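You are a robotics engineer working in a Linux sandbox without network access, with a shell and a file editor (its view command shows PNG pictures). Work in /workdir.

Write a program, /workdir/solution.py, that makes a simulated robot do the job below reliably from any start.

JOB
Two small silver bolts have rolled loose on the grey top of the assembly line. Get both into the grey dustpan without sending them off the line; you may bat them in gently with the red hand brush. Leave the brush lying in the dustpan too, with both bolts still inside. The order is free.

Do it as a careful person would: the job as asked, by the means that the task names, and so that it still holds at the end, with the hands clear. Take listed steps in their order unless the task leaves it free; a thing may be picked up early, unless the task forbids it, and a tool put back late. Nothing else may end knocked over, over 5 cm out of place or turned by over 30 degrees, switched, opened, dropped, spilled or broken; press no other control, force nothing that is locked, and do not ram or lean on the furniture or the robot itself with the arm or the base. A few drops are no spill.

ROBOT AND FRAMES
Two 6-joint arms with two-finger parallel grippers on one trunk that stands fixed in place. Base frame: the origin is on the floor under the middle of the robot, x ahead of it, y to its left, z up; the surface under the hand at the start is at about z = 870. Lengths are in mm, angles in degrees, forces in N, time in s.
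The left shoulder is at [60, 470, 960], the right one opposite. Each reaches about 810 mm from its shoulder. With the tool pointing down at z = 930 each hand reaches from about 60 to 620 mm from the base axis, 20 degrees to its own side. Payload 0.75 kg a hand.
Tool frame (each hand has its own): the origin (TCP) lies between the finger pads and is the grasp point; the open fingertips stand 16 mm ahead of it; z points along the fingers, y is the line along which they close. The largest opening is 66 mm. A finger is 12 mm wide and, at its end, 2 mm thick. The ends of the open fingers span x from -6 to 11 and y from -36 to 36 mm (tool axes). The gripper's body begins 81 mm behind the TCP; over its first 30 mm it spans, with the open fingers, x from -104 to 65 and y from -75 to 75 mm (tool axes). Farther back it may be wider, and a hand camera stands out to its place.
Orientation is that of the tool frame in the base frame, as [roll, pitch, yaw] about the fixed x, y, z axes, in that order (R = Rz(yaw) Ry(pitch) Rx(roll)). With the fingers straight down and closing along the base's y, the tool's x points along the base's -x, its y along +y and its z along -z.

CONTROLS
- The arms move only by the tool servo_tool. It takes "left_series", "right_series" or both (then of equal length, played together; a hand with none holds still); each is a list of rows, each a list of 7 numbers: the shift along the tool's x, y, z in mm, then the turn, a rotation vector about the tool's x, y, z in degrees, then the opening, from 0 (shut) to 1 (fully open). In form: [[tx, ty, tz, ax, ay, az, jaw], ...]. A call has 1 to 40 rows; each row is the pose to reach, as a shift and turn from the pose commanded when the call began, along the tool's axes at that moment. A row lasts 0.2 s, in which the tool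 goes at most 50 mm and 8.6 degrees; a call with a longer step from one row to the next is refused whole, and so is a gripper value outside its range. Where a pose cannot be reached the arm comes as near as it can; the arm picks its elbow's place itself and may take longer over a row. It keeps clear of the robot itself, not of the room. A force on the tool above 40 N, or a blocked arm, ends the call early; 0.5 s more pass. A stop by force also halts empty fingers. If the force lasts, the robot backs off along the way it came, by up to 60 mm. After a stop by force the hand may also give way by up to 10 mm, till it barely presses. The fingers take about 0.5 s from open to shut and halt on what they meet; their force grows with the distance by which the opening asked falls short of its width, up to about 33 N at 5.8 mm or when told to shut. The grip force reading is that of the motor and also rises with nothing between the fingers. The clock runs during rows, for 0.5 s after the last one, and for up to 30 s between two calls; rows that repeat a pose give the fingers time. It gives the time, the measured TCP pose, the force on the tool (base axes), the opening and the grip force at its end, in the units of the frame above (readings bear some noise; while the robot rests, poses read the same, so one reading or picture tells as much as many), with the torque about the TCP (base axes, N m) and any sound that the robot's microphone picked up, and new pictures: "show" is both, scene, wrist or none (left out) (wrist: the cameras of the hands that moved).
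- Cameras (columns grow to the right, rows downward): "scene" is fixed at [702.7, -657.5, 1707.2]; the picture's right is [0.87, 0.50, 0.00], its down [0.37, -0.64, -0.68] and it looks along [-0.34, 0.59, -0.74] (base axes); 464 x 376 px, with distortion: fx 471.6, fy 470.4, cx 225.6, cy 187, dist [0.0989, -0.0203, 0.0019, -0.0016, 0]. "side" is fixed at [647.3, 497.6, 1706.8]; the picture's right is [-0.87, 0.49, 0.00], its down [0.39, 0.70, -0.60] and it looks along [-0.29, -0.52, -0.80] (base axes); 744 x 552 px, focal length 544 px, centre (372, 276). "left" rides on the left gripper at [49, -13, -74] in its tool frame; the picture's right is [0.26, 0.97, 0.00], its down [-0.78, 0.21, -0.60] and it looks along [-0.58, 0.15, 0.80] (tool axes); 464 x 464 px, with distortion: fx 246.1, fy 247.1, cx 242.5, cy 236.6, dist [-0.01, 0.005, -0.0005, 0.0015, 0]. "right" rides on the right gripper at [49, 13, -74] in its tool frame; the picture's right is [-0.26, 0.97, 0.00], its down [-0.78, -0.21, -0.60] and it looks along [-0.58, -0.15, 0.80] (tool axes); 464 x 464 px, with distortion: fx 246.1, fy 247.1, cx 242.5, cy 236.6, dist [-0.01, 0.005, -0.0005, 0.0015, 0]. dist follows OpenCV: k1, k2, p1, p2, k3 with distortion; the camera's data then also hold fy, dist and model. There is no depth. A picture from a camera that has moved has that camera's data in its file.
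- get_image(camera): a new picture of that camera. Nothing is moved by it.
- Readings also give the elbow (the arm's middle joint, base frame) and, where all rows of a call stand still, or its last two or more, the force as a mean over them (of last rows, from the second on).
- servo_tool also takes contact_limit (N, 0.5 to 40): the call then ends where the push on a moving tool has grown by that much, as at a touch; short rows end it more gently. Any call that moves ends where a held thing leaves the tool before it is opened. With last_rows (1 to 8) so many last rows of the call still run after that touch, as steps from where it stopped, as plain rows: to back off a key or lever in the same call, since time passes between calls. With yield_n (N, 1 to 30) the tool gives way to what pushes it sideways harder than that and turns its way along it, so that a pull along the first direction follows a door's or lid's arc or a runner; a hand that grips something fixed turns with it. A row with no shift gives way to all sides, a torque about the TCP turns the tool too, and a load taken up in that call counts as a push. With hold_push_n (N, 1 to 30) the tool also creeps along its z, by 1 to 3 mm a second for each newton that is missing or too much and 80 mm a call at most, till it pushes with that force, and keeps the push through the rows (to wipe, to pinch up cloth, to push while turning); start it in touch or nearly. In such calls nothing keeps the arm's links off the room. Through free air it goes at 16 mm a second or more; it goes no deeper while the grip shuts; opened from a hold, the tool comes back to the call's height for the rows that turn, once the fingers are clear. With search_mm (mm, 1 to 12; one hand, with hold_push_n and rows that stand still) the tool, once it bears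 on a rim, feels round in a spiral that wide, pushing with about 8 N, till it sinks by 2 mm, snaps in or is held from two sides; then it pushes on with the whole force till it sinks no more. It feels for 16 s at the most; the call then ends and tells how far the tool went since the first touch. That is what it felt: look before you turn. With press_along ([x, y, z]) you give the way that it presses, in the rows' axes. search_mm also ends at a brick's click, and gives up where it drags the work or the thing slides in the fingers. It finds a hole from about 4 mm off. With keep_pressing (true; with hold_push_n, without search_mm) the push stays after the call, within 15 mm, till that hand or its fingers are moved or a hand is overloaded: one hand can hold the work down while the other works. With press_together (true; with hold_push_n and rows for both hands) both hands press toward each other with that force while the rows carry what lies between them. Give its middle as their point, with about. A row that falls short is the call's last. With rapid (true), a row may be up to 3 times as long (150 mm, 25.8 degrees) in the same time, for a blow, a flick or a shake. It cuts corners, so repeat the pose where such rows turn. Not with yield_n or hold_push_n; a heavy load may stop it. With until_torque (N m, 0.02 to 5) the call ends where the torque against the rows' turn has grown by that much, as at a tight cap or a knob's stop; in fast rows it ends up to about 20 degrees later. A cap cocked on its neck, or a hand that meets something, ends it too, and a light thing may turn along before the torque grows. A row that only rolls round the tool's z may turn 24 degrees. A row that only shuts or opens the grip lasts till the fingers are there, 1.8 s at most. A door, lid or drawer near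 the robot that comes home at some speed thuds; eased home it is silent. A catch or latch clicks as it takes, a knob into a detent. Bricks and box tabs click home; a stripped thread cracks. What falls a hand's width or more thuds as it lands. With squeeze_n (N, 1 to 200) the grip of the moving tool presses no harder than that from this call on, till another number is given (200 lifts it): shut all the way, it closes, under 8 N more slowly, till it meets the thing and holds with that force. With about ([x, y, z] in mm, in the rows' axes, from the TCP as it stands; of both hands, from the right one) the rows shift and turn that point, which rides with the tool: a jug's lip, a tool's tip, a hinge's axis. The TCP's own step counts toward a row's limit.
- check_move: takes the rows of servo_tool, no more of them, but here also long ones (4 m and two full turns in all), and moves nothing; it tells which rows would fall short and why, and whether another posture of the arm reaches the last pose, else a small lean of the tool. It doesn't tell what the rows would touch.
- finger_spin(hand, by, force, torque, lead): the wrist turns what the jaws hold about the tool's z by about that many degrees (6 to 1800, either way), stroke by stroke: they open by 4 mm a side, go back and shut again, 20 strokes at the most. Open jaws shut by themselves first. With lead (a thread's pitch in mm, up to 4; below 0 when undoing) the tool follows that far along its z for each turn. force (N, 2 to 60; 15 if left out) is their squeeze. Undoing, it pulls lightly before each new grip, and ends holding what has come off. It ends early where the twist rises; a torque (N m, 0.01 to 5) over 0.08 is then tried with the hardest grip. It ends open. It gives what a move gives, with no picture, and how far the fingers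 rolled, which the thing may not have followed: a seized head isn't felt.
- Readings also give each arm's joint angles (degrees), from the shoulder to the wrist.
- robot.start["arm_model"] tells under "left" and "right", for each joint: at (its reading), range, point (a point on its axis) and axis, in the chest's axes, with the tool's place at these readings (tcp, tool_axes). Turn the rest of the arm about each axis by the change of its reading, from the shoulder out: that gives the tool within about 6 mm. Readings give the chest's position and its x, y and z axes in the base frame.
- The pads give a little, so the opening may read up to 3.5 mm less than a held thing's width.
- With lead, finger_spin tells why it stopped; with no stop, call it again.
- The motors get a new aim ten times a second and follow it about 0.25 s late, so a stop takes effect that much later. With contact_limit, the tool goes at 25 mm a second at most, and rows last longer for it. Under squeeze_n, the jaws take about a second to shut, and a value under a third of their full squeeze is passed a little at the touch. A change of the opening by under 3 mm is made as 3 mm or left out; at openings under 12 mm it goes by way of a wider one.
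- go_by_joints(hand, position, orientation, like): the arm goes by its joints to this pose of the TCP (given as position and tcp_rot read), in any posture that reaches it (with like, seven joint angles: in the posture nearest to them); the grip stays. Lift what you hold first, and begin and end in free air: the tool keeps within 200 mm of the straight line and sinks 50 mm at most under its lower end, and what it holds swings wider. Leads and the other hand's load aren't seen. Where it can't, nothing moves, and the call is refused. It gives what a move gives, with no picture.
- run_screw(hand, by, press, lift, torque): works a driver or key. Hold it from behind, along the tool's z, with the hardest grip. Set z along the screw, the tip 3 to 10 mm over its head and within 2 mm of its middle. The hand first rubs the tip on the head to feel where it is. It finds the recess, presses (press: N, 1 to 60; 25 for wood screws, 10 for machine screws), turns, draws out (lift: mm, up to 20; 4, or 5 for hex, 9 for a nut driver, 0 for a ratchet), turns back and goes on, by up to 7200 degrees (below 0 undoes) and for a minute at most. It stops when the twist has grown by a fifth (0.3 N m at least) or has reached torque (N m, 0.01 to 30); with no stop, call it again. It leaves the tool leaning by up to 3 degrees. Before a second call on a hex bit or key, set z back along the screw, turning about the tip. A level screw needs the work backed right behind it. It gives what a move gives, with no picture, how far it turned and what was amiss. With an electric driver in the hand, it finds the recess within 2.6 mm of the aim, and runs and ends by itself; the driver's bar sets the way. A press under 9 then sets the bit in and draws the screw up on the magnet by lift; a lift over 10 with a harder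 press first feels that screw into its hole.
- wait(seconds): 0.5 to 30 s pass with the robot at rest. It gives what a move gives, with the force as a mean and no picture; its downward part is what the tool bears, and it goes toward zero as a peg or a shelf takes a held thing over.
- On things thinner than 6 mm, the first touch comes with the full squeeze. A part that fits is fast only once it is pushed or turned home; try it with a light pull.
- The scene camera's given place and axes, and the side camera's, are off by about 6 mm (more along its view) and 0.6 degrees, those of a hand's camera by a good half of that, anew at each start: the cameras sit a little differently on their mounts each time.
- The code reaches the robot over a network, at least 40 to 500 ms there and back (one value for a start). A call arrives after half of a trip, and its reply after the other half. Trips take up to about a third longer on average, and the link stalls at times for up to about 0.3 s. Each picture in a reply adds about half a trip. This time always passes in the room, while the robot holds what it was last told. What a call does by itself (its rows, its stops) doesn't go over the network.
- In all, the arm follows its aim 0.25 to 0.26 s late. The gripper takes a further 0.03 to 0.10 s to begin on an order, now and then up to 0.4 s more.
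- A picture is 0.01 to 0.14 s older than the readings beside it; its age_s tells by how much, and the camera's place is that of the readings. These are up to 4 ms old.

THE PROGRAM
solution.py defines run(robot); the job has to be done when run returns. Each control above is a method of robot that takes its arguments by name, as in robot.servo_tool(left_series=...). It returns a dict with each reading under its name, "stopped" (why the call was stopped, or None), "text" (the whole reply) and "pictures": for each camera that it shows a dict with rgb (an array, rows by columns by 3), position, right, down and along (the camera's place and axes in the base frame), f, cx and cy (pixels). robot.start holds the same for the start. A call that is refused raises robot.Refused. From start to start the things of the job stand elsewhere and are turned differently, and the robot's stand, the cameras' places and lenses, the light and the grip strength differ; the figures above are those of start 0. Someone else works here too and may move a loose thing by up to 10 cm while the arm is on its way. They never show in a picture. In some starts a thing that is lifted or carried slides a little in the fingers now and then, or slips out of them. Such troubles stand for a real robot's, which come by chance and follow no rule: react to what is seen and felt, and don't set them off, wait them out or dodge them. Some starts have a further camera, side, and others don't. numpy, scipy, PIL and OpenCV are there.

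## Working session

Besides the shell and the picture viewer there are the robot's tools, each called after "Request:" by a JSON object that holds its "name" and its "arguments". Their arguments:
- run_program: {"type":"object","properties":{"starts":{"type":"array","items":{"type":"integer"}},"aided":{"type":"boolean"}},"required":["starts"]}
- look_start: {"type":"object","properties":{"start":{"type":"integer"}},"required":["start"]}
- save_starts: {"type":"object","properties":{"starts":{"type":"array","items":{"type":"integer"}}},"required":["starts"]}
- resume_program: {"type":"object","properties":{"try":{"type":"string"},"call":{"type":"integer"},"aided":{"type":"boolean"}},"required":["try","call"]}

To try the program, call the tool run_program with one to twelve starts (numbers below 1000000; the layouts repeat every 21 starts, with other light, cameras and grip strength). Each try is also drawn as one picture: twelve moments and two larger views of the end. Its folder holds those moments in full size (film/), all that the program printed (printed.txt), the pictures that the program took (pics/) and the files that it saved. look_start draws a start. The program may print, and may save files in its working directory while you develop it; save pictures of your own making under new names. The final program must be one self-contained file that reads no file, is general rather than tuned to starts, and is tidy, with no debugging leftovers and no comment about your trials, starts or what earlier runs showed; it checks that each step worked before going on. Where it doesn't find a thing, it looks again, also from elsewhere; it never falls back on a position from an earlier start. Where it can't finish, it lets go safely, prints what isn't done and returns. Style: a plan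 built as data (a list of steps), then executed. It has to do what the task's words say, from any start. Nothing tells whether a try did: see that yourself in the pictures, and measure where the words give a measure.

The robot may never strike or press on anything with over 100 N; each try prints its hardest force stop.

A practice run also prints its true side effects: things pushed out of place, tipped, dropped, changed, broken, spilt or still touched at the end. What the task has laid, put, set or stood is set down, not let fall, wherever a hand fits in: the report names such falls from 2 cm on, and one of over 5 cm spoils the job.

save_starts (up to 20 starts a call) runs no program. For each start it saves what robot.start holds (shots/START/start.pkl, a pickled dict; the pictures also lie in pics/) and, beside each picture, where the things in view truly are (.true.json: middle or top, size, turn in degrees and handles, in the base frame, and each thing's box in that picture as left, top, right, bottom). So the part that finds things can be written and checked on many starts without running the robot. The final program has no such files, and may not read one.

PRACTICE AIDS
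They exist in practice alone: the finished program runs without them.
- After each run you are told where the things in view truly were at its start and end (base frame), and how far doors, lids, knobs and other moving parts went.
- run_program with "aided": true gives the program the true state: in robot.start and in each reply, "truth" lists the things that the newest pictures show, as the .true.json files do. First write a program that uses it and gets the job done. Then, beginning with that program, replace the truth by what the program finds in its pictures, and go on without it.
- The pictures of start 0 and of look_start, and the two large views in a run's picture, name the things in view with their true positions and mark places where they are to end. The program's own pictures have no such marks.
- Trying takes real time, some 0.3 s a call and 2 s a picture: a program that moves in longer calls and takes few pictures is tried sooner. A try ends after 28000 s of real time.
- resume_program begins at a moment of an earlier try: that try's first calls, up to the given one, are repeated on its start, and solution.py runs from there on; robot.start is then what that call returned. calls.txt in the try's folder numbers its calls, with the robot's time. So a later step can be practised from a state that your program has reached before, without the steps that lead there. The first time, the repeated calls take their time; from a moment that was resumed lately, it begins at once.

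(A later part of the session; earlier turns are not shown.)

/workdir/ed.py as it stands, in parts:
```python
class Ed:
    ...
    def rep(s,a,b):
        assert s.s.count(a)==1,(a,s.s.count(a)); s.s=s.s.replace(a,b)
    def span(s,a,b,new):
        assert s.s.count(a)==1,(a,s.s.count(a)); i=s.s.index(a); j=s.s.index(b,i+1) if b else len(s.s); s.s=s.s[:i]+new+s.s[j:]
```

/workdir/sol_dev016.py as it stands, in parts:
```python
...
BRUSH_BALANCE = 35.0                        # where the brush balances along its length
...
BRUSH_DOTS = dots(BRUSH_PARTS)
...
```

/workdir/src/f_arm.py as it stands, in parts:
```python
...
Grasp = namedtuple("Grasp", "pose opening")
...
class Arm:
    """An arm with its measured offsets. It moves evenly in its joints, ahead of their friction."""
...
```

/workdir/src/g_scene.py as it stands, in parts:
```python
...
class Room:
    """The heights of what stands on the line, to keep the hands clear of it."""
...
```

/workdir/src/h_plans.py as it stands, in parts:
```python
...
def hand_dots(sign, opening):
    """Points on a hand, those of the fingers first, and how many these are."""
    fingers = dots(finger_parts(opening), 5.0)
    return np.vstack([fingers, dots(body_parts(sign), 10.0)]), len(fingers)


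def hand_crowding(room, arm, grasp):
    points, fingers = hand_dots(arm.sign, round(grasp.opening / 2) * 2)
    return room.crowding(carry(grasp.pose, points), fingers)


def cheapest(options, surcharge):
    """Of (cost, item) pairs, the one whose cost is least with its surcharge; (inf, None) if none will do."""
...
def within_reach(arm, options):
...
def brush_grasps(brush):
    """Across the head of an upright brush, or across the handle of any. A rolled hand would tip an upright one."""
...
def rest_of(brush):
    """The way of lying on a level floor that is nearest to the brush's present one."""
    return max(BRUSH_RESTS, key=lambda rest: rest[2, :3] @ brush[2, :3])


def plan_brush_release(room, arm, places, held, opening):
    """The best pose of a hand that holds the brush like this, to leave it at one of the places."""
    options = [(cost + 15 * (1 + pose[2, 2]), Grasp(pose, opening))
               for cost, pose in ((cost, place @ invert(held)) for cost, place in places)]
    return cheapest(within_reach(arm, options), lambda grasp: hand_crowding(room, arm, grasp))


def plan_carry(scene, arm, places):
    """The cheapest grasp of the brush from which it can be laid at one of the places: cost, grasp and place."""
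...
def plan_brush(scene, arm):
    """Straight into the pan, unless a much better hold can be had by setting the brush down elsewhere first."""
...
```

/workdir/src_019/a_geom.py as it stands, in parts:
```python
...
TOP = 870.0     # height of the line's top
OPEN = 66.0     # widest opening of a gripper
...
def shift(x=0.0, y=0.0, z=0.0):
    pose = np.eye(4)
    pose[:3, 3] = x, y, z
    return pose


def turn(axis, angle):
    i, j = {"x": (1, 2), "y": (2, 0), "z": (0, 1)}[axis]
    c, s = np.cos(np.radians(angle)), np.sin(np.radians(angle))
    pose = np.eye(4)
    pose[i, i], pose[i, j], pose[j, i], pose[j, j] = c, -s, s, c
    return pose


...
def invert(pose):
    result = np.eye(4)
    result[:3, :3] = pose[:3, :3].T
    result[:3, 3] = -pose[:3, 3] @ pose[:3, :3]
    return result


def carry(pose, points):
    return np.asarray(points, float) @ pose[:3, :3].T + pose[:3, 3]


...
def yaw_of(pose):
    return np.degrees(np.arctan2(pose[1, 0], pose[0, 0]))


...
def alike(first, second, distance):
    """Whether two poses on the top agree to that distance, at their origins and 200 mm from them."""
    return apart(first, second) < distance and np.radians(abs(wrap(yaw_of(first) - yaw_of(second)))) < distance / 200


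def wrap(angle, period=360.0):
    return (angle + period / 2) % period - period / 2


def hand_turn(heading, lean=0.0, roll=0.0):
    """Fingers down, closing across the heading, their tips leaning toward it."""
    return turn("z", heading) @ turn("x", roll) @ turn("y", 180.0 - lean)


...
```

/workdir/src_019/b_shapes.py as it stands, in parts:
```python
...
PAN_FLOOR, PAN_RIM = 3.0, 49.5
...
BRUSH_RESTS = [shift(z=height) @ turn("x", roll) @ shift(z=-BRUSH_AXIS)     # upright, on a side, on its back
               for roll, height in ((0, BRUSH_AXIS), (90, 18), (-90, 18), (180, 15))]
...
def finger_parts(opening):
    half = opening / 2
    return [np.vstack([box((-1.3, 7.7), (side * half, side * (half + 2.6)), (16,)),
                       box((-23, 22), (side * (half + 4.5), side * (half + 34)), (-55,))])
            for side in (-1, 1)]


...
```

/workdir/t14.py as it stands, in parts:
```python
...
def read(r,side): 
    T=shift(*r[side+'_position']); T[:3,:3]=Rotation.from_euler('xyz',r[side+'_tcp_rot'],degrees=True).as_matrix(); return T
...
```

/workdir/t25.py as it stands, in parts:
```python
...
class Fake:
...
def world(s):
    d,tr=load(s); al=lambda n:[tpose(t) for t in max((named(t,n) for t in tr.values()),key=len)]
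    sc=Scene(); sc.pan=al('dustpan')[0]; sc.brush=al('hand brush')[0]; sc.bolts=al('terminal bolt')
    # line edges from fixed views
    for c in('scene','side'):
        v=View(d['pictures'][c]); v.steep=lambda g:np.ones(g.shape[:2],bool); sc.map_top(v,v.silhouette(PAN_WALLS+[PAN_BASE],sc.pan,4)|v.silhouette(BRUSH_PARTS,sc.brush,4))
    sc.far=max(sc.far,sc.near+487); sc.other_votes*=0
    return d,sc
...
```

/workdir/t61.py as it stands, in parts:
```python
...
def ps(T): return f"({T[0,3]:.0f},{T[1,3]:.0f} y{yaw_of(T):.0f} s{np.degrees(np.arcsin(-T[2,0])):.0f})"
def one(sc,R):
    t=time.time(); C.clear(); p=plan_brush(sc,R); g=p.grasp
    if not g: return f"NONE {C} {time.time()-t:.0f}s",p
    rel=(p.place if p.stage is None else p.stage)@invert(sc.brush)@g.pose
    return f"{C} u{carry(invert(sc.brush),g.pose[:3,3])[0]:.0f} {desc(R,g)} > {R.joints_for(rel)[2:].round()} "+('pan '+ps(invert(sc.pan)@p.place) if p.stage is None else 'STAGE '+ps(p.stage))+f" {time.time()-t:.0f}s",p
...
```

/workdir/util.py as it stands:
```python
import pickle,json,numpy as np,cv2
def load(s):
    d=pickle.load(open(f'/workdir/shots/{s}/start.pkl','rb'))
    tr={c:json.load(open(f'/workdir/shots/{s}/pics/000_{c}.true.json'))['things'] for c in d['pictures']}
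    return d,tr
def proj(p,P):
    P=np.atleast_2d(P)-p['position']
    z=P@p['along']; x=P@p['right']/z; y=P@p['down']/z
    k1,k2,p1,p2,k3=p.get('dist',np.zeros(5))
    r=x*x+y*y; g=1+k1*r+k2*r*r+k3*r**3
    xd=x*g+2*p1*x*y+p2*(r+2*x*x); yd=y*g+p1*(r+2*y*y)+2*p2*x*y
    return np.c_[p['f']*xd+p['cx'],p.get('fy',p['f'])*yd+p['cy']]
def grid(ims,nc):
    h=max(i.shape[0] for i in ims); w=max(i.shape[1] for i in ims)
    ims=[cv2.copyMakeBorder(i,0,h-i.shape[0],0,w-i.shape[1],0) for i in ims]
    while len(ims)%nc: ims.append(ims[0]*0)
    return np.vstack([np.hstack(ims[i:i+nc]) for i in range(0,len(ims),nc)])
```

```bash
cd /workdir && cat src/c_view.py src/d_pan.py src/e_things.py
```

```text
# ---------------------------------------------------------------- pictures

class View:
    """A picture, its colour channels and the pose of its camera."""

    def __init__(self, picture):
        self.pose = shift(*picture["position"])
        axes = np.column_stack([picture[name] for name in ("right", "down", "along")])
        self.pose[:3, :3] = Rotation.from_matrix(axes).as_matrix()
        self.focal = np.array([picture["f"], picture.get("fy", picture["f"])])
        self.centre = np.array([picture["cx"], picture["cy"]]) - 0.5
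        self.lens = np.asarray(picture.get("dist", np.zeros(5)), float)
        colour = np.log(cv2.GaussianBlur(picture["rgb"].astype(np.float32), (0, 0), 0.7) + 10)
        self.grey = colour.mean(2)
        self.green = colour[..., 1] - (colour[..., 0] + colour[..., 2]) / 2
        self.red = colour[..., 0] - colour[..., 1]
        self.red -= np.median(self.red)
        yellow = colour[..., 1] - colour[..., 2]
        self.straw = cv2.GaussianBlur(np.minimum(yellow - np.median(yellow), 2 * self.red + 0.1), (0, 0), 1.2)
        self.clear = np.ones(self.grey.shape, bool)     # not hidden by the fingers
        self.joints = self.camera = None                # the arm's readings, and the camera's pose on the tool
        self.pivot = self.pose[:3, 3]                   # the point that the pose errs about
        self.doubt = np.array([2.0, 0.1, 0.1])          # likely error in height and in tilt

    def project(self, points):
        """Pixels of the points, and whether each lies in front of the camera."""
        local = (points - self.pose[:3, 3]) @ self.pose[:3, :3]
        x, y = (local[:, :2] / np.maximum(local[:, 2:], 5.0)).T
        k1, k2, p1, p2, k3 = self.lens
        r = np.minimum(x * x + y * y, 2.0)
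        gain = 1 + r * (k1 + r * (k2 + r * k3))
        bound = np.clip([x, y], -1.5, 1.5)
        skew = 2 * (p2 * bound[0] + p1 * bound[1])
        flat = np.stack([x * gain + bound[0] * skew + p2 * r, y * gain + bound[1] * skew + p1 * r], 1)
        return flat * self.focal + self.centre, local[:, 2] > 12

    def ground(self, pixels, height=0.0):
        """Where the pixels' rays come down to that height over the top."""
        matrix = np.array([[self.focal[0], 0, self.centre[0]], [0, self.focal[1], self.centre[1]], [0, 0, 1]])
        flat = cv2.undistortPoints(np.asarray(pixels, float).reshape(-1, 1, 2), matrix, self.lens)[:, 0]
        rays = np.c_[flat, np.ones(len(flat))] @ self.pose[:3, :3].T
        eye = self.pose[:3, 3]
        return eye + rays * (TOP + height - eye[2]) / np.minimum(rays[:, 2:], -1e-3)

    def sample(self, image, points):
        """The image's values at the points, and whether each point shows."""
        pixels, ahead = self.project(points.reshape(-1, 3))
        where = pixels[:, ::-1].T
        values = ndimage.map_coordinates(image.astype(np.float32), where, order=1, mode="nearest")
        shows = ahead & (ndimage.map_coordinates(self.clear.astype(np.uint8), where, order=0) > 0)
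        return values.reshape(points.shape[:-1]), shows.reshape(points.shape[:-1])

    def steep(self, points):
        """Whether the camera looks down on each point, rather than along the top."""
        rays = self.pose[:3, 3] - points
        return rays[..., 2] > 0.42 * np.linalg.norm(rays, axis=-1)

    def scale(self, point):
        """Pixels to a millimetre at the point."""
        return self.focal[0] / max((point - self.pose[:3, 3]) @ self.pose[:3, 2], 20.0)

    def outlines(self, parts, pose):
        pixels, ahead = self.project(carry(pose, np.vstack(parts)))
        ends = np.cumsum([len(part) for part in parts])
        return [cv2.convexHull(pixels[end - len(part):end].astype(np.float32))[:, 0]
                for part, end in zip(parts, ends) if ahead[end - len(part):end].mean() > 0.7]

    def silhouette(self, parts, pose, grow=0):
        mask = np.zeros(self.grey.shape, np.uint8)
        for outline in self.outlines(parts, pose):
            cv2.fillConvexPoly(mask, np.round(outline * 16).astype(np.int32), 1, shift=4)
        return cv2.dilate(mask, np.ones((2 * grow + 1,) * 2, np.uint8)) > 0

    def cover(self, layers, pose):
        """The evidence under a shape, to fractions of pixels. Each (parts, evidence) layer hides those before it."""
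        outlines = [(index, outline) for index, (parts, _) in enumerate(layers) for outline in self.outlines(parts, pose)]
        if not outlines:
            return 0.0
        corners = np.vstack([outline for _, outline in outlines])
        low = np.clip(np.floor(corners.min(0)), 0, self.grey.shape[::-1]).astype(int)
        high = np.clip(np.ceil(corners.max(0)) + 1, 0, self.grey.shape[::-1]).astype(int)
        width, height = high - low
        if min(width, height) < 1:
            return 0.0
        fine = int(np.clip(300 / np.sqrt(width * height), 1, 8))
        masks = np.zeros((len(layers), height * fine, width * fine), np.uint8)
        for index, outline in outlines:
            corners = np.round(((outline - low + 0.5) * fine - 0.5) * 16).astype(np.int32)
            for under in range(index + 1):
                cv2.fillConvexPoly(masks[under], corners, 255 * (under == index), shift=4)
        window = np.s_[low[1]:high[1], low[0]:high[0]]
        return sum(float((evidence[window] * cv2.resize(mask, (width, height), interpolation=cv2.INTER_AREA)).sum())
                   for mask, (_, evidence) in zip(masks, layers)) / 255

    def without(self, parts, pose):
        """This view, blind where a shape stands in the way."""
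        view = copy.copy(self)
        view.clear = self.clear & ~self.silhouette(parts, pose, 6)
        return view

    def erring(self, error):
        """How the world seems to move if the camera's height and tilt are off by the error."""
        return shift(*self.pivot) @ nudge([0, 0, error[0], error[1], error[2], 0]) @ shift(*-self.pivot)


def climb(score, steps, rounds=2):
    """The values near zero at which the score is greatest, and that score."""
    steps = np.asarray(steps, float)
    best = np.zeros(len(steps))
    for size in 0.5 ** np.arange(rounds):
        result = minimize(lambda x: -score(x * steps), best, method="Nelder-Mead", options=dict(
            initial_simplex=np.vstack([best, best + size * np.eye(len(steps))]), xatol=0.03, fatol=np.inf))
        best = result.x
    return best * steps, -result.fun


def top_grid(step):
    """Points over the part of the top that the arms can work on."""
    x, y = np.meshgrid(np.arange(150, 1000, step), np.arange(-750, 750, step), indexing="ij")
    return np.stack([x, y, np.full(x.shape, TOP)], -1).astype(float)


# ------------------------------------------------------ finding the dustpan

Sighting = namedtuple("Sighting", "pose score points pixels normals")
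EDGE_DOUBT = 3.0        # in pixels; generous, as the points of one edge err together


def lip_guesses(view, count=4):
    """Poses of the pan at which its dark lip would lie between two light strips."""
    step = 5.0
    grid = top_grid(step)
    grey, shows = view.sample(view.grey, grid)
    shows = shows.astype(np.float32)
    x, y = np.meshgrid(*[np.arange(-32, 33) * step] * 2, indexing="ij")

    def mean_over(kernel, share):
        kernel = kernel.astype(np.float32) / kernel.sum()
        weight = cv2.filter2D(shows, -1, kernel, borderType=cv2.BORDER_CONSTANT)
        total = cv2.filter2D(grey * shows, -1, kernel, borderType=cv2.BORDER_CONSTANT)
        return np.where(weight > share, total / np.maximum(weight, share), np.nan)

    yaws = np.arange(0, 180, 7.5)
    scores = []
    for yaw in np.radians(yaws):
        u, v = x * np.cos(yaw) + y * np.sin(yaw), y * np.cos(yaw) - x * np.sin(yaw)
        contrasts = []
        for middle in (-72, 0, 72):
            band = abs(v - middle) < 36
            lip = mean_over(band & (abs(u) < 14), 0.5)
            sides = [mean_over(band & (abs(u - offset) < 12), 0.3) for offset in (-44, 44)]
            contrasts.append(np.minimum(np.minimum(*sides) - lip, 0.6))
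        lip = mean_over((abs(v) < 108) & (abs(u) < 14), 0.3)
        ends = [mean_over((abs(v - end) < 14) & (abs(u) < 20), 0.3) - lip for end in (-142, 142)]
        scores.append(np.nan_to_num(contrasts, nan=0.1).sum(0)
                      + 0.7 * np.nan_to_num(np.minimum(ends, 0.5), nan=0.2).sum(0))
    scores = np.array(scores)
    best = scores.max(0)
    guesses = []
    for _ in range(count):
        cell = np.unravel_index(best.argmax(), best.shape)
        if best[cell] < 0.9:
            break
        yaw = yaws[scores[:, cell[0], cell[1]].argmax()]
        guesses += [on_top(*grid[cell][:2], yaw + flip) @ shift(-(PAN_LIP + PAN_FRONT) / 2) for flip in (0, 180)]
        best[np.linalg.norm(grid - grid[cell], axis=-1) < 70] = 0
    return guesses


def pan_edges_in_sight(eye):
    """Which edge points the pan's own walls leave in sight from the eye (pan's frame)."""
    points, rays = PAN_EDGE_POINTS, eye - PAN_EDGE_POINTS
    hidden = np.zeros(len(points), bool)
    for axis, wall in ((0, PAN_BACK), (1, -PAN_SIDE), (1, PAN_SIDE)):
        share = (wall - points[:, axis]) / np.where(abs(rays[:, axis]) < 1e-6, 1e-6, rays[:, axis])
        x, y, z = (points + share[:, None] * rays).T
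        hidden |= ((share > 1e-3) & (share < 1) & (x > PAN_BACK - 1) & (abs(y) < PAN_SIDE + 1)
                   & (z < np.interp(x, PAN_WALL_X, PAN_WALL_Z, right=0) - 1))
    return ~hidden


def match_pan_edges(view, channels, pose, radius):
    """For the pan's edge points in sight, the nearest strong edges of the picture."""
    chosen = pan_edges_in_sight(carry(invert(pose), view.pose[:3, 3]))
    chosen &= view.sample(view.grey, carry(pose, PAN_EDGE_POINTS))[1]
    points = PAN_EDGE_POINTS[chosen]
    pixels = view.project(carry(pose, points))[0]
    along = view.project(carry(pose, points + 5 * PAN_EDGE_DIRECTIONS[chosen]))[0] - pixels
    normals = along[:, ::-1] * (-1, 1) / np.maximum(np.linalg.norm(along, axis=1, keepdims=True), 1e-6)
    offsets = np.arange(-radius - 1, radius + 1.1, 0.5)
    probes = (pixels[:, None, None] + normals[:, None, None] * offsets[:, None, None]
              + along[:, None, None] * np.linspace(-1.2, 1.2, 5)[:, None])
    where = [probes[..., 1], probes[..., 0]]
    slopes = [np.gradient(ndimage.map_coordinates(channel, where, order=1, mode="nearest").mean(2), axis=1)
              for channel in channels]
    strength = np.where(PAN_EDGE_ON_LIP[chosen, None], np.maximum(slopes[0] - 0.01, 0), np.hypot(*slopes))
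    strength *= ndimage.map_coordinates(view.clear.astype(np.uint8), where, order=0).min(2)
    strength = np.minimum(strength, 0.03 + 0.1 * strength)
    best = (strength * np.exp(-0.5 * (offsets / radius) ** 2)).argmax(1)
    found = strength[np.arange(len(points)), best] > 0.008
    return points, pixels + normals * offsets[best, None], normals, found


def edge_errors(view, pose, points, pixels, normals):
    return ((view.project(carry(pose, points))[0] - pixels) * normals).sum(1)


def fit_pan(view, guess):
    """Fit the pan's edges, allowing for an error in the camera's height and tilt."""
    channels = view.grey, 4 * cv2.GaussianBlur(view.green, (0, 0), 1.0)
    scale = min(view.scale(guess[:3, 3]), 1.0)
    spread = np.r_[40, 40, 12, view.doubt]

    def flat(x):
        return guess @ shift(x[0], x[1]) @ turn("z", x[2])

    def seen(x):
        return view.erring(x[3:]) @ flat(x)

    def errors(x, matches, tolerance):
        misses = edge_errors(view, seen(x), *matches) / tolerance
        return np.r_[np.sign(misses) * np.sqrt(np.log1p(misses ** 2)) * min(tolerance / EDGE_DOUBT, 1), x / spread]

    x = np.zeros(6)
    for radius in np.maximum(np.array([20, 13, 8, 5, 3, 2]) * scale, 2):
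        *matches, found = match_pan_edges(view, channels, seen(x), radius)
        if found.sum() < 20:
            return Sighting(guess, 0.0, *matches)
        matches = [values[found] for values in matches]
        x = least_squares(errors, x, args=(matches, radius / 4 + 0.3), max_nfev=6).x
    *matches, found = match_pan_edges(view, channels, seen(x), 4)
    good = found & (abs(edge_errors(view, seen(x), *matches)) < 1.5)
    return Sighting(flat(x), good.sum() / (len(good) + 15), *(values[good] for values in matches))


def find_pan(view, expected=None):
    """The best sighting of the dustpan, or None; less is asked of one that bears out the expected pose."""
    sightings = []

    def guesses():
        if expected is not None:
            for x, y, yaw in (0, 0, 0), (20, 0, 4), (-20, 0, -4), (0, 20, -4), (0, -20, 4):
                yield expected @ shift(x, y) @ turn("z", yaw)
        lips = lip_guesses(view)
        yield from lips
        for y, x, lip in itertools.product((0, -35, 35, -70, 70), (0, -25, 25), lips[:4]):
            if (x or y) and not sightings:
                yield lip @ shift(x, y)

    for guess in guesses():
        sighting = fit_pan(view, guess)
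        as_expected = expected is not None and alike(sighting.pose, expected, 12 + 7 * view.doubt[1])
        if sighting.score > (0.52 if as_expected else 0.64) and (as_expected or len(sighting.points) > 50):
            sightings.append(sighting)
            if sighting.score > 0.75:
                break
    return max(sightings, key=lambda sighting: sighting.score, default=None)


# ------------------------------------------ finding the brush and the bolts

def red_evidence(view):
    return np.clip(4 * (view.red - 0.35), -1, 1) * view.clear


def bristles_in_front(view, pose):
    return carry(invert(pose), view.pose[:3, 3])[2] < BRISTLE_LENGTH


def brush_match(view, pose):
    """The share of the red parts' silhouette and of the red near it that the two have in common."""
    clear = view.clear & ~view.silhouette(BRISTLES, pose) if bristles_in_front(view, pose) else view.clear
    red, shape = (red_evidence(view) > 0) & clear, view.silhouette(BRUSH_RED, pose) & clear
    near = view.silhouette(BRUSH_RED, pose, int(25 * view.scale(pose[:3, 3])))
    return (red & shape).sum() / (((red & near) | shape).sum() + 50)


def brush_share(view, pose):
    """How much of the brush's length the picture shows."""
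    return view.sample(view.grey, carry(pose, [(x, 0, BRUSH_AXIS) for x in range(-140, 141, 10)]))[1].mean()


def fit_brush(view, guess, steps, frame=None, rounds=2):
    """Move the brush till it best covers its colours; give that cover and the pose.

    The steps are those of a shift and a turn in the frame, and zero for what is to stay.
    """
    red, steps = red_evidence(view), np.array(steps, float)
    straw = np.minimum(np.clip(12 * (view.straw - 0.13), -0.5, 1) * view.clear, -red) / 2
    layers = [(BRISTLES, straw), (BRUSH_RED, red)][::-1 if bristles_in_front(view, guess) else 1]
    if frame is None:
        frame = shift(*carry(guess, (0, 0, BRUSH_AXIS))) @ turn("z", yaw_of(guess))
    local = invert(frame) @ guess

    def pose_at(x):
        change = np.zeros(6)
        change[steps > 0] = x
        return frame @ nudge(change) @ local

    x, score = climb(lambda x: view.cover(layers, pose_at(x)), steps[steps > 0], rounds)
    return score, pose_at(x)


def find_brush(view):
    """The pose of the brush in a picture, or None."""
    grid = top_grid(5.0) + (0, 0, 40)
    red, shows = view.sample(red_evidence(view), grid)
    red = (red > 0) & shows & view.steep(grid)
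    labels, count = ndimage.label(ndimage.binary_dilation(red, iterations=4))
    sizes = ndimage.sum(red, labels, range(count + 1))
    if sizes.max() < 80:
        return None
    middle, yaw, _ = outline_of(grid[red & (labels == sizes.argmax())])
    pixel = view.project(middle[None])[0]
    fits = []
    for rest, flip in itertools.product(BRUSH_RESTS, (0, 180)):
        x, y, _ = view.ground(pixel, carry(rest, (0, 0, BRUSH_AXIS))[2])[0]
        fits.append(fit_brush(view, on_top(x, y, yaw + flip) @ rest, (30, 8, 0, 0, 0, 4)))
    fits.sort(key=lambda fit: -fit[0])
    score, pose = fits[0]
    if brush_match(view, pose) < 0.87:
        slanted = [fit_brush(view, guess, (8, 8, 12, 15, 8, 3)) for _, guess in fits[:3]]
        pose = max(slanted + [(1.08 * score, pose)], key=lambda fit: fit[0])[1]
    return pose if brush_match(view, pose) > 0.7 else None


def outline_of(points, smear=(0.0, 0.0)):
    """Middle, direction, width and length of a level patch that a slanting view has smeared by that vector."""
    spread = np.cov(points[:, :2].T)
    along = np.linalg.eigh(spread - np.outer(smear, smear) / 12)[1][:, 1]
    return points.mean(0), np.degrees(np.arctan2(along[1], along[0])), np.sqrt(12 * np.linalg.eigvalsh(spread))


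class BoltMap:
    """A picture seen from above. Bolts show in it as short bars of sharp contrast with quiet ground round them."""
    STEP = 1.5
    GRID = top_grid(STEP) + (0, 0, 5)

    def __init__(self, view, hidden, allowed):
        """Hidden is the part of the picture that other things cover; allowed tells where a bolt may lie."""
        self.eye = view.pose[:3, 3]
        self.grey, shows = view.sample(view.grey, self.GRID)
        shows &= (view.sample(hidden, self.GRID)[0] < 0.01) & view.steep(self.GRID) & allowed(self.GRID)
        self.shows = ndimage.binary_erosion(shows, iterations=2)
        self.slope = np.hypot(*np.gradient(cv2.GaussianBlur(self.grey, (0, 0), 0.6), self.STEP))
        grain = np.median(self.slope[self.shows]) if self.shows.any() else 0.0
        self.sharp = self.shows & (self.slope > max(0.025, 5 * grain))
        self.unexplained = self.sharp & (self.slope > 0.042)

    def bolts(self):
        labels = ndimage.label(ndimage.binary_closing(self.sharp, iterations=2))[0]
        bolts = []
        for index, window in enumerate(ndimage.find_objects(labels), 1):
            window = tuple(slice(max(part.start - 12, 0), part.stop + 12) for part in window)
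            patch = ndimage.binary_fill_holes(labels[window] == index)
            if not 350 < patch.sum() * self.STEP ** 2 < 1600:
                continue
            ray = self.GRID[window][patch].mean(0) - self.eye
            smear = (13 + 0.02 * np.linalg.norm(ray)) * ray[:2] / ray[2]
            middle, yaw, (width, length) = outline_of(self.GRID[window][patch], smear)
            distance, shows = ndimage.distance_transform_edt(~patch), self.shows[window]
            border, ground = (distance > 0) & (distance < 2.1), (distance > 2) & (distance < 12) & shows
            if (26 < length < 62 and width > 11 and shows[border].mean() > 0.7
                    and np.percentile(self.slope[window][patch], 90) > 0.042
                    and self.sharp[window][ground].mean() < 0.2
                    and np.median(self.grey[window][ground]) > np.median(self.grey[self.shows]) - 0.7):
                bolts.append(on_top(*middle[:2], yaw))
                self.unexplained[window] &= ~patch
        return bolts

    def verdict(self, bolt):
        """On a bolt that was not made out: 1 if something glints at its place, -1 if that is bare, else 0."""
        near = np.linalg.norm(self.GRID[..., :2] - bolt[:2, 3], axis=-1) < 26
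        area = self.unexplained[near].sum() * self.STEP ** 2
        if area > 130:
            return 1
        in_sight = self.shows[near].mean() > 0.9 and np.linalg.norm(bolt[:3, 3] - self.eye) < 350
        return -1 if in_sight and area < 70 else 0
```

```bash
cd /workdir && cat src/z_dev.py; cat t61.py t62.py ed.py; ls runs | tail -30
```

```text
# ---- development wrapper
import pickle, time, traceback, sys
_run = run
_LOG, _TXT, _ST = [], open("dev.txt", "w"), {'where': {}}
np.set_printoptions(suppress=True, precision=1, linewidth=200)
def _p(*a):
    print(f"[{_ST.get('n',0)} {_ST.get('t',0):.0f}]", *a, file=_TXT, flush=True)
def _f(T):
    return "None" if T is None else f"({T[0,3]:.0f},{T[1,3]:.0f},{T[2,3]-TOP:.0f} y{yaw_of(T):.0f}" + (f" up{T[2,2]:.2f})" if T[2,2] < .995 else ")")
def _truth(things):
    for t in things or []:
        if t['name'] in ('dustpan', 'hand brush', 'terminal bolt'):
            seen = _ST['where'].setdefault(t['name'], [])
            if all(np.linalg.norm(np.subtract(t['centre'], c)) > 6 for c in seen):
                seen.append(t['centre']); _p('TRUTH', t['name'], np.round(t['centre']), round(t['yaw']))
class _Proxy:
    def __init__(s, robot): s._r = robot; s.start = robot.start; s.Refused = robot.Refused; _truth(robot.start.get('truth'))
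    def __getattr__(s, name):
        def call(**kw):
            watch = name == 'servo_tool' and _ST.get('watch') and _WATCH and s.start.get('truth') is not None
            if watch: kw['show'] = 'both'
            try: r = getattr(s._r, name)(**kw)
            except s.Refused as e: _p('REFUSED', name, str(e)[:200]); raise
            _ST['n'] = _ST.get('n', 0) + 1; _ST['t'] = r.get('time_s', _ST.get('t', 0))
            if name == 'get_image':
                _ST['pic'] = r['pictures'][kw['camera']]; _ST['truth'] = r.get('truth'); _truth(r.get('truth'))
            if watch:
                job = _ST['job']; a = job.right; side = 'right'; q = np.delete(r['right_joint angles'], 2); T = a.pose_at(q)
                for t in r['truth']:
                    if t['name'] == 'hand brush':
                        B = on_top(*t['centre'][:2], t['yaw'])
                        _p('WATCH', np.round(t['centre']), t['yaw'], 'tilt', t.get('tilt'), 'hand in brush', carry(invert(B), T[:3, 3]), 'roll', round(np.degrees(np.arcsin(T[2, 1])), 1), 'w', r['right_grip_width'], 'F', r['right_force'])
            if r.get('stopped'): _p('STOP', r['stopped'][:130], 'elbows', r['left_joint angles'][3], r['right_joint angles'][3])
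            extra = [l for l in r['text'].split('\n') if not l.startswith(('time_s', 'left_', 'right_', 'left joints allow', 'right joints allow', 'chest', 'stop'))]
            if name != 'get_image' and extra and not r.get('stopped') and name != 'go_by_joints': _p('TEXT', ' | '.join(extra)[:200])
            return r
        return call
def _wrap(owner, name, show):
    old = owner[name] if isinstance(owner, dict) else getattr(owner, name)
    def new(*a, **k):
        r = old(*a, **k)
        try:
            o = show(r, *a, **k)
            if o: _p(name, o)
        except Exception: _p(name, 'LOGERR', traceback.format_exc())
        return r
    if isinstance(owner, dict): owner[name] = new
    else: setattr(owner, name, new)
def _look(v, arm):
    job = _ST['job']; sc = job.scene; o = job.other(arm)
    _LOG.append(dict(n=_ST['n'], side=arm.side, pic=_ST['pic'], truth=_ST['truth'], pose=v.pose.copy(), clear=np.packbits(v.clear), joints=v.joints, hand=arm.pose, width=arm.width,
                     cal=arm.calibrated, pan=sc.pan, brush=sc.brush, bolts=list(sc.bolts), edges=(sc.near, sc.far), caller=[f.name for f in traceback.extract_stack()[:-2] if f.name not in ('new', 'look_at')][-3:],
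                     held=arm.load.held if arm.load else None, other=(o.pose, o.width, o.load.held if o.load else None), camera=v.camera,
                     calib=(arm.base, arm.offsets.copy(), arm.camera_error, arm.mount.copy(), arm.shoulder)))
    return f"#{len(_LOG)-1} {arm.side} {_LOG[-1]['caller'][-1]} lean {np.degrees(np.arccos(-arm.pose[2,2])):.0f}"
def _g(arm, g):
    T = g.pose
    return f"{(T[:3,3]-(0,0,TOP)).round()} lean {np.degrees(np.arccos(-T[2,2])):.0f} roll {np.degrees(np.arcsin(T[2,1])):.0f} open {g.opening:.0f} q {arm.joints_for(T).round()}"
_wrap(Arm, 'look', _look)
_wrap(Arm, 'move', lambda r, a, goal, pace=1, touching=False: f"{a.side[0]} to {(goal[:3,3]-(0,0,TOP)).round()} err {(a.pose-goal)[:3,3]} rot {np.linalg.norm(change_of(invert(goal)@a.pose)[3:]):.1f} w {a.width} el {a.joints[2]} F {np.linalg.norm(a.reading[a.side+'_force']):.0f}{' T' if touching else ''}")
_wrap(Arm, 'ease', lambda r, a: f"z {a.pose[2,3]-TOP:.1f} F {a.reading[a.side+'_force']}")
_wrap(Arm, 'grip', lambda r, a, o: f"{a.side[0]} {o:.0f} -> {a.width} z {a.pose[2,3]-TOP:.1f} F {np.linalg.norm(a.reading[a.side+'_force']):.0f}")
_wrap(Arm, 'measure_offsets', lambda r, a, rec, pan: f"{a.side} off {a.offsets} cam {change_of(a.camera_error)} mount {a.mount} pan {_f(r[0])} misfit {r[1]} scores {[round(float(s.score),2) for v,s in rec]}")
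_wrap(Scene, 'study', lambda r, s, v: f"shown {' '.join(_f(b) for b in s.shown)} known {len(s.stowed_bolts())}+{len(s.loose_bolts())} edges {s.near:.0f} {s.far:.0f} brush {_f(s.brush)}")
_wrap(Job, 'check_hold', lambda r, j, a, v: f"{change_of(a.load.held @ invert(_ST['h0']))} match {brush_match(v, a.pose @ a.load.held):.2f} droop {a.load.droop:.0f} truth tilt {[t['tilt'] for t in _ST['truth'] or [] if 'brush' in t['name']]}")
_wrap(Job, 'take_brush', lambda r, j, a, g: _ST.update(h0=a.load.held))
_wrap(Arm, 'place_view', lambda r, *a: _ST.update(v=r))
_G = globals()
_GL = []
_glide, _play = Arm.glide, Arm.play
def _play2(a, commands):
    _ST['cmds'] = np.array(commands); _play(a, commands)
def _glide2(a, target, pace, touching):
    start = a.joints; _glide(a, target, pace, touching); c = _ST.get('cmds', [start] * 2)
    _GL.append(dict(side=a.side, lags=a.lags.copy(), start=start, target=target, end=a.joints, command=c[-2], touching=touching, load=a.load and len(a.load.parts), F=a.reading[a.side+'_force'], n=_ST['n']))
Arm.glide, Arm.play = _glide2, _play2
_WATCH = False
_stow = Job.stow_brush
def _stow2(j):
    _ST['watch'] = True
    try: _stow(j)
    finally: _ST['watch'] = False
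Job.stow_brush = _stow2
_wrap(_G, 'find_pan', lambda r, v, e=None: r and f"{r.score:.2f} n{len(r.points)} {_f(r.pose)}" + ('' if e is None else f" d {apart(r.pose, e):.1f}") or 'NONE')
_wrap(_G, 'plan_bolt_grasp', lambda r, s, a, b: f"{_f(b)} cost {r[0]:.0f} " + (_g(a, r[1]) if r[1] else ''))
_wrap(_G, 'plan_bolt_release', lambda r, s, a, *x: f"cost {r[0]:.0f} " + (_g(a, r[1]) + f" in pan {carry(invert(s.pan) @ r[1].pose, BOLT_GRIP)}" if r[1] else ''))
_wrap(_G, 'plan_carry', lambda r, s, a, *x: f"cost {r[0]:.0f} " + (_g(a, r[1]) + f" u {carry(invert(s.brush), r[1].pose[:3,3])[0]:.0f} place {_f(r[2])} in pan {_f(shift(z=TOP) @ invert(s.pan) @ r[2])}" if r[1] else ''))
_wrap(Job, 'let_go', lambda r, j, a, g: _g(a, g))
_wrap(Job, '__init__', lambda r, j, robot: _ST.update(job=j))
_wrap(Setback, '__init__', lambda r, e, m: 'SETBACK ' + m[:110])
def run(robot):
    t = time.process_time()
    try: _run(_Proxy(robot))
    except Exception: traceback.print_exc(file=sys.stdout); _p(traceback.format_exc())
    pickle.dump(_LOG, open('log.pkl', 'wb')); pickle.dump(_GL, open('glides.pkl', 'wb'))
    print(f"pics {len(_LOG)} cpu {time.process_time()-t:.0f}")
from t25 import *
import lib
_pc=lib.plan_carry; C=[]
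def pc(*a):
    r=_pc(*a); C.append((round(r[0],0),len(a[2]))); return r
lib.plan_carry=pc
def ps(T): return f"({T[0,3]:.0f},{T[1,3]:.0f} y{yaw_of(T):.0f} s{np.degrees(np.arcsin(-T[2,0])):.0f})"
def one(sc,R):
    t=time.time(); C.clear(); p=plan_brush(sc,R); g=p.grasp
    if not g: return f"NONE {C} {time.time()-t:.0f}s",p
    rel=(p.place if p.stage is None else p.stage)@invert(sc.brush)@g.pose
    return f"{C} u{carry(invert(sc.brush),g.pose[:3,3])[0]:.0f} {desc(R,g)} > {R.joints_for(rel)[2:].round()} "+('pan '+ps(invert(sc.pan)@p.place) if p.stage is None else 'STAGE '+ps(p.stage))+f" {time.time()-t:.0f}s",p
if __name__=='__main__':
  for s in eval(sys.argv[1]):
    d,sc=world(s); L,R=Arm(Fake(d),'left'),Arm(Fake(d),'right'); P,B=sc.pan,sc.brush
    for dx in eval(sys.argv[2]):
        sc.pan=shift(*dx[:2])@P; sc.brush=B@BRUSH_RESTS[dx[2] if len(dx)>2 else 0]
        o,p=one(sc,R); print(s,dx,o,flush=True)
        if p.stage is not None: sc.brush=p.stage; print('     then',one(sc,R)[0],flush=True)
from t61 import *
d,sc=world(6); R=Arm(Fake(d),'right'); B=sc.brush
for dx in ((0,0),(10,10),(-10,-10),(25,10)):
    sc.brush=shift(*dx)@B; room=Room(sc,brush=False); beside=Room(sc); o=[]
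    for c,g in sorted(within_reach(R,brush_grasps(sc.brush)),key=lambda x:x[0]):
        p,f=hand_dots(1,OPEN); cr=hand_crowding(room,R,g),beside.crowding(carry(g.pose,p[f:]),0)/2
        if sum(cr)<np.inf: o.append(f"{c:.0f}+{cr[0]}+{cr[1]} u{carry(invert(sc.brush),g.pose[:3,3])[0]:.0f} {desc(R,g)}")
    print(dx); print('\n'.join(o[:6]))
class Ed:
    def __init__(s,name): s.p='/workdir/src/'+name+'.py'; s.s=open(s.p).read()
    def __enter__(s): return s
    def __exit__(s,t,*a):
        if t is None: open(s.p,'w').write(s.s)
    def rep(s,a,b):
        assert s.s.count(a)==1,(a,s.s.count(a)); s.s=s.s.replace(a,b)
    def span(s,a,b,new):
        assert s.s.count(a)==1,(a,s.s.count(a)); i=s.s.index(a); j=s.s.index(b,i+1) if b else len(s.s); s.s=s.s[:i]+new+s.s[j:]
016_start17
016_start2
016_start23
016_start24
016_start26
016_start27
016_start29
016_start3
016_start38
016_start39
016_start6
017_start24
018_start17
019_start6
020_start42
020_start44
020_start45
020_start47
020_start48
020_start50
020_start51
020_start58
020_start59
020_start60
020_start69
020_start80
021_start48
022_start17
023_start17
024_start17
```

```bash
cd /workdir && cp -r src src_021 && cat > e1.py <<'EOF'
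from ed import Ed
with Ed('h_plans') as e:
    e.span('def brush_grasps(brush):','def likely_droop','''def brush_grasps(brush):
    """Across the head of an upright brush, or across the handle of any. A rolled hand would tip an upright one."""
    options, upright = [], rest_of(brush) is BRUSH_RESTS[0]
    twists = [(skew, 0) for skew in (0, -7, 7, -14, 14, -21, 21)] + [(0, roll) for roll in (-30, -20, -10, 10, 20, 30)]
    for x, flip, lean, (skew, roll) in itertools.product(BRUSH_HOLDS, (0, 180), LEANS, twists):
        if x > 0 and (roll or not upright):
            continue
        point = carry(brush, (x, 0, 56 if x > 0 else 61.7 - x / 21))
        hand = hand_turn(yaw_of(brush) + flip + skew, lean, roll)
        pose = shift(*(point - carry(hand, (2, 0, 0)))) @ hand
        pose[2, 3] += max(TOP + PAN_FLOOR + 2 - carry(pose, np.vstack(finger_parts(OPEN)))[:, 2].min(), 0)
        if np.linalg.norm(pose[:3, 3] - point) < 9:
            cost = np.interp(x, (-110, BRUSH_BALANCE, 65, 80, 95, 110), (87, 0, 20, 45, 80, 130))
            cost += 0.25 * abs(lean) + (3 if upright else 0.8) * abs(roll) + 2 * abs(skew)
            options.append((cost, Grasp(pose, OPEN if x > 0 else 54.0)))
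    return options


def squared(hand, brush):
    """The brush once the shutting fingers have turned it square to themselves."""
    skew = wrap(yaw_of(hand @ turn("z", 90)) - yaw_of(brush) + 90, 180)
    return shift(*hand[:3, 3]) @ turn("z", skew) @ shift(*-hand[:3, 3]) @ brush


''')
    e.rep('''LEANS = (''','''BRUSH_HOLDS = (-110, -85, -60, -38, 20, 35, 50, 65, 80, 95, 110)
LEANS = (''')
    e.span('def plan_carry(scene, arm, places):','def plan_brush(scene','''def plan_carry(scene, arm, places):
    """The cheapest grasp of the brush from which it can be laid at one of the places: cost, grasp and place."""
    room, beside = Room(scene, brush=False), Room(scene)

    def held_by(grasp):
        return invert(grasp.pose) @ squared(grasp.pose, scene.brush)

    def release_for(grasp):
        return plan_brush_release(room, arm, places, held_by(grasp), grasp.opening)

    def surcharge(grasp):
        points, fingers = hand_dots(arm.sign, OPEN)
        crowding = hand_crowding(room, arm, grasp) + beside.crowding(carry(grasp.pose, points[fingers:]), 0) / 2
        turned = grasp.pose @ held_by(grasp)
        if not alike(turned, scene.brush, 10):
            crowding += room.crowding(carry(turned, BRUSH_DOTS), len(BRUSH_DOTS))
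        return crowding if crowding == np.inf else crowding + release_for(grasp)[0]

    cost, grasp = cheapest(within_reach(arm, brush_grasps(scene.brush)), surcharge)
    return cost, grasp, grasp and release_for(grasp)[1].pose @ held_by(grasp)


''')
with Ed('i_job') as e:
    e.rep('''        hand, scene.brush = arm.pose, None
''','''        hand, seen, scene.brush = arm.pose, squared(arm.pose, seen), None
''')
EOF
python3 e1.py && cat lib.py | head -20 && cat t25.py | head -30 && python3 - <<'EOF'
import re
s=open('/workdir/t61.py').read()
s=s.replace("rel=(p.place if p.stage is None else p.stage)@invert(sc.brush)@g.pose","rel=(p.place if p.stage is None else p.stage)@invert(squared(g.pose,sc.brush))@g.pose")
s=s.replace("u{carry(invert(sc.brush),g.pose[:3,3])[0]:.0f}","u{carry(invert(sc.brush),g.pose[:3,3])[0]:.0f} skew{wrap(yaw_of(squared(g.pose,sc.brush))-yaw_of(sc.brush)):.0f}")
open('/workdir/t61.py','w').write(s)
EOF
cat > t63.py <<'EOF'
from t61 import *
d,sc=world(6); R=Arm(Fake(d),'right'); B=sc.brush; print(sc.near,sc.far,ps(sc.pan))
for dx in ((0,0),(10,10),(-10,-10),(25,10)):
    sc.brush=shift(*dx)@B; o,p=one(sc,R); print(dx,o,flush=True)
    if p.stage is not None: sc.brush=p.stage; print('     then',one(sc,R)[0],flush=True)
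EOF
python3 t63.py
```

```text
import glob,pickle,json,time,sys
for f in sorted(glob.glob('/workdir/src/[a-n]_*.py')): exec(compile(open(f).read(),f,'exec'))
from util import load,grid
np.set_printoptions(suppress=True,precision=1,linewidth=170)
def tpose(t):
    T=on_top(*t['centre'][:2],t['yaw'])
    return T@shift(41.8) if t['name']=='dustpan' else T
def named(th,n): return [t for t in th if t['name']==n]
def err(T,G): return np.r_[T[:2,3]-G[:2,3],wrap(yaw_of(T)-yaw_of(G))]
def pic(view):
    r=view.red; g=view.green; m=view.grey
    # invert channels
    G=m+2*g/3; R=G+r; B=3*m-G-R
    return np.clip(np.exp(np.dstack([B,G,R]))-10,0,255).astype(np.uint8)
def drawparts(im,view,parts,pose,col=(0,0,255),k=1):
    for o in view.outlines(parts,pose): cv2.polylines(im,[np.round(((o+.5)*k-.5)*16).astype(np.int32)],True,col,1,cv2.LINE_AA,4)
from lib import *
class Fake:
    def __init__(s,start): s.start=start
NEAR={}
def world(s):
    d,tr=load(s); al=lambda n:[tpose(t) for t in max((named(t,n) for t in tr.values()),key=len)]
    sc=Scene(); sc.pan=al('dustpan')[0]; sc.brush=al('hand brush')[0]; sc.bolts=al('terminal bolt')
    # line edges from fixed views
    for c in('scene','side'):
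        v=View(d['pictures'][c]); v.steep=lambda g:np.ones(g.shape[:2],bool); sc.map_top(v,v.silhouette(PAN_WALLS+[PAN_BASE],sc.pan,4)|v.silhouette(BRUSH_PARTS,sc.brush,4))
    sc.far=max(sc.far,sc.near+487); sc.other_votes*=0
    return d,sc
def desc(A,g):
    T=g.pose; return f'lean {np.degrees(np.arccos(-T[2,2])):.0f} roll {np.degrees(np.arcsin(T[2,1])):.0f} q {np.round(A.joints_for(T)[2:]).astype(int)}'
if __name__=='__main__':
  for s in eval(sys.argv[1]):
    d,sc=world(s); L,R=Arm(Fake(d),'left'),Arm(Fake(d),'right'); t=time.time()
    c,g,pl=plan_brush(sc,R); print(s,'edges',sc.near,sc.far,'pan',sc.pan[:2,3].round(),round(yaw_of(sc.pan)),'| brush',round(c,0),g and (desc(R,g),round(carry(invert(sc.brush),g.pose[:3,3])[0]),(invert(sc.pan)@pl)[:2,3].round(),round(yaw_of(invert(sc.pan)@pl))),round(time.time()-t,1))
    for b in list(sc.bolts):
        t=time.time(); c,g=plan_bolt_grasp(sc,L,b); o=f'     bolt {b[:2,3]} {c:.0f} '
        if g:
            o+=desc(L,g)+f' skew {abs(wrap(np.degrees(np.arctan2(g.pose[1,1],g.pose[0,1]))+90-yaw_of(b),180)):.0f} {time.time()-t:.1f}s'; t=time.time()
            L.reading=dict(d,**{'left_joint angles':np.insert(L.joints_for(g.pose)*L.mirror,2,0),'left_grip_width':8}); L.load=Load(BOLT_PARTS,invert(g.pose)@b,g,b)
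            sc.bolts=[x for x in sc.bolts if x is not b]; c,r=plan_bolt_release(sc,L,pl); o+=f' -> {c:.0f} '
            if r: p=carry(r.pose,BOLT_GRIP); o+=desc(L,r)+f' {carry(invert(sc.pan),p).round()} {time.time()-t:.1f}s'; sc.bolts.append(on_top(*p[:2],0))
        print(o)
384.0 876.0 (644,50 y0 s-0)
(0, 0) [(np.float64(236.0), 415), (np.float64(130.0), 531)] u64 skew7 lean 50 roll 0 q [ 34 -44  61  66] > [ 56. -46.  98. 114.] STAGE (504,-220 y120 s0) 8s
     then [(np.float64(137.0), 415)] u-83 skew0 lean 35 roll 0 q [  53   32   97 -112] > [ 47.   6.  52. -10.] pan (-24,-12 y48 s-0) 15s
(10, 10) [(np.float64(360.0), 415), (np.float64(270.0), 528)] u79 skew7 lean 52 roll 0 q [ 30 -47  63  68] > [ 53. -47. 101. 115.] STAGE (504,-220 y120 s0) 8s
     then [(np.float64(137.0), 415)] u-83 skew0 lean 35 roll 0 q [  53   32   97 -112] > [ 47.   6.  52. -10.] pan (-24,-12 y48 s0) 16s
(-10, -10) [(np.float64(211.0), 415), (np.float64(116.0), 533)] u64 skew7 lean 47 roll 0 q [ 41 -42  60  66] > [ 57. -43.  97. 114.] STAGE (504,-220 y120 s0) 9s
     then [(np.float64(137.0), 415)] u-83 skew0 lean 35 roll 0 q [  53   32   97 -112] > [ 47.   6.  52. -10.] pan (-24,-12 y48 s0) 15s
(25, 10) NONE [(inf, 415), (inf, 524)] 8s
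```

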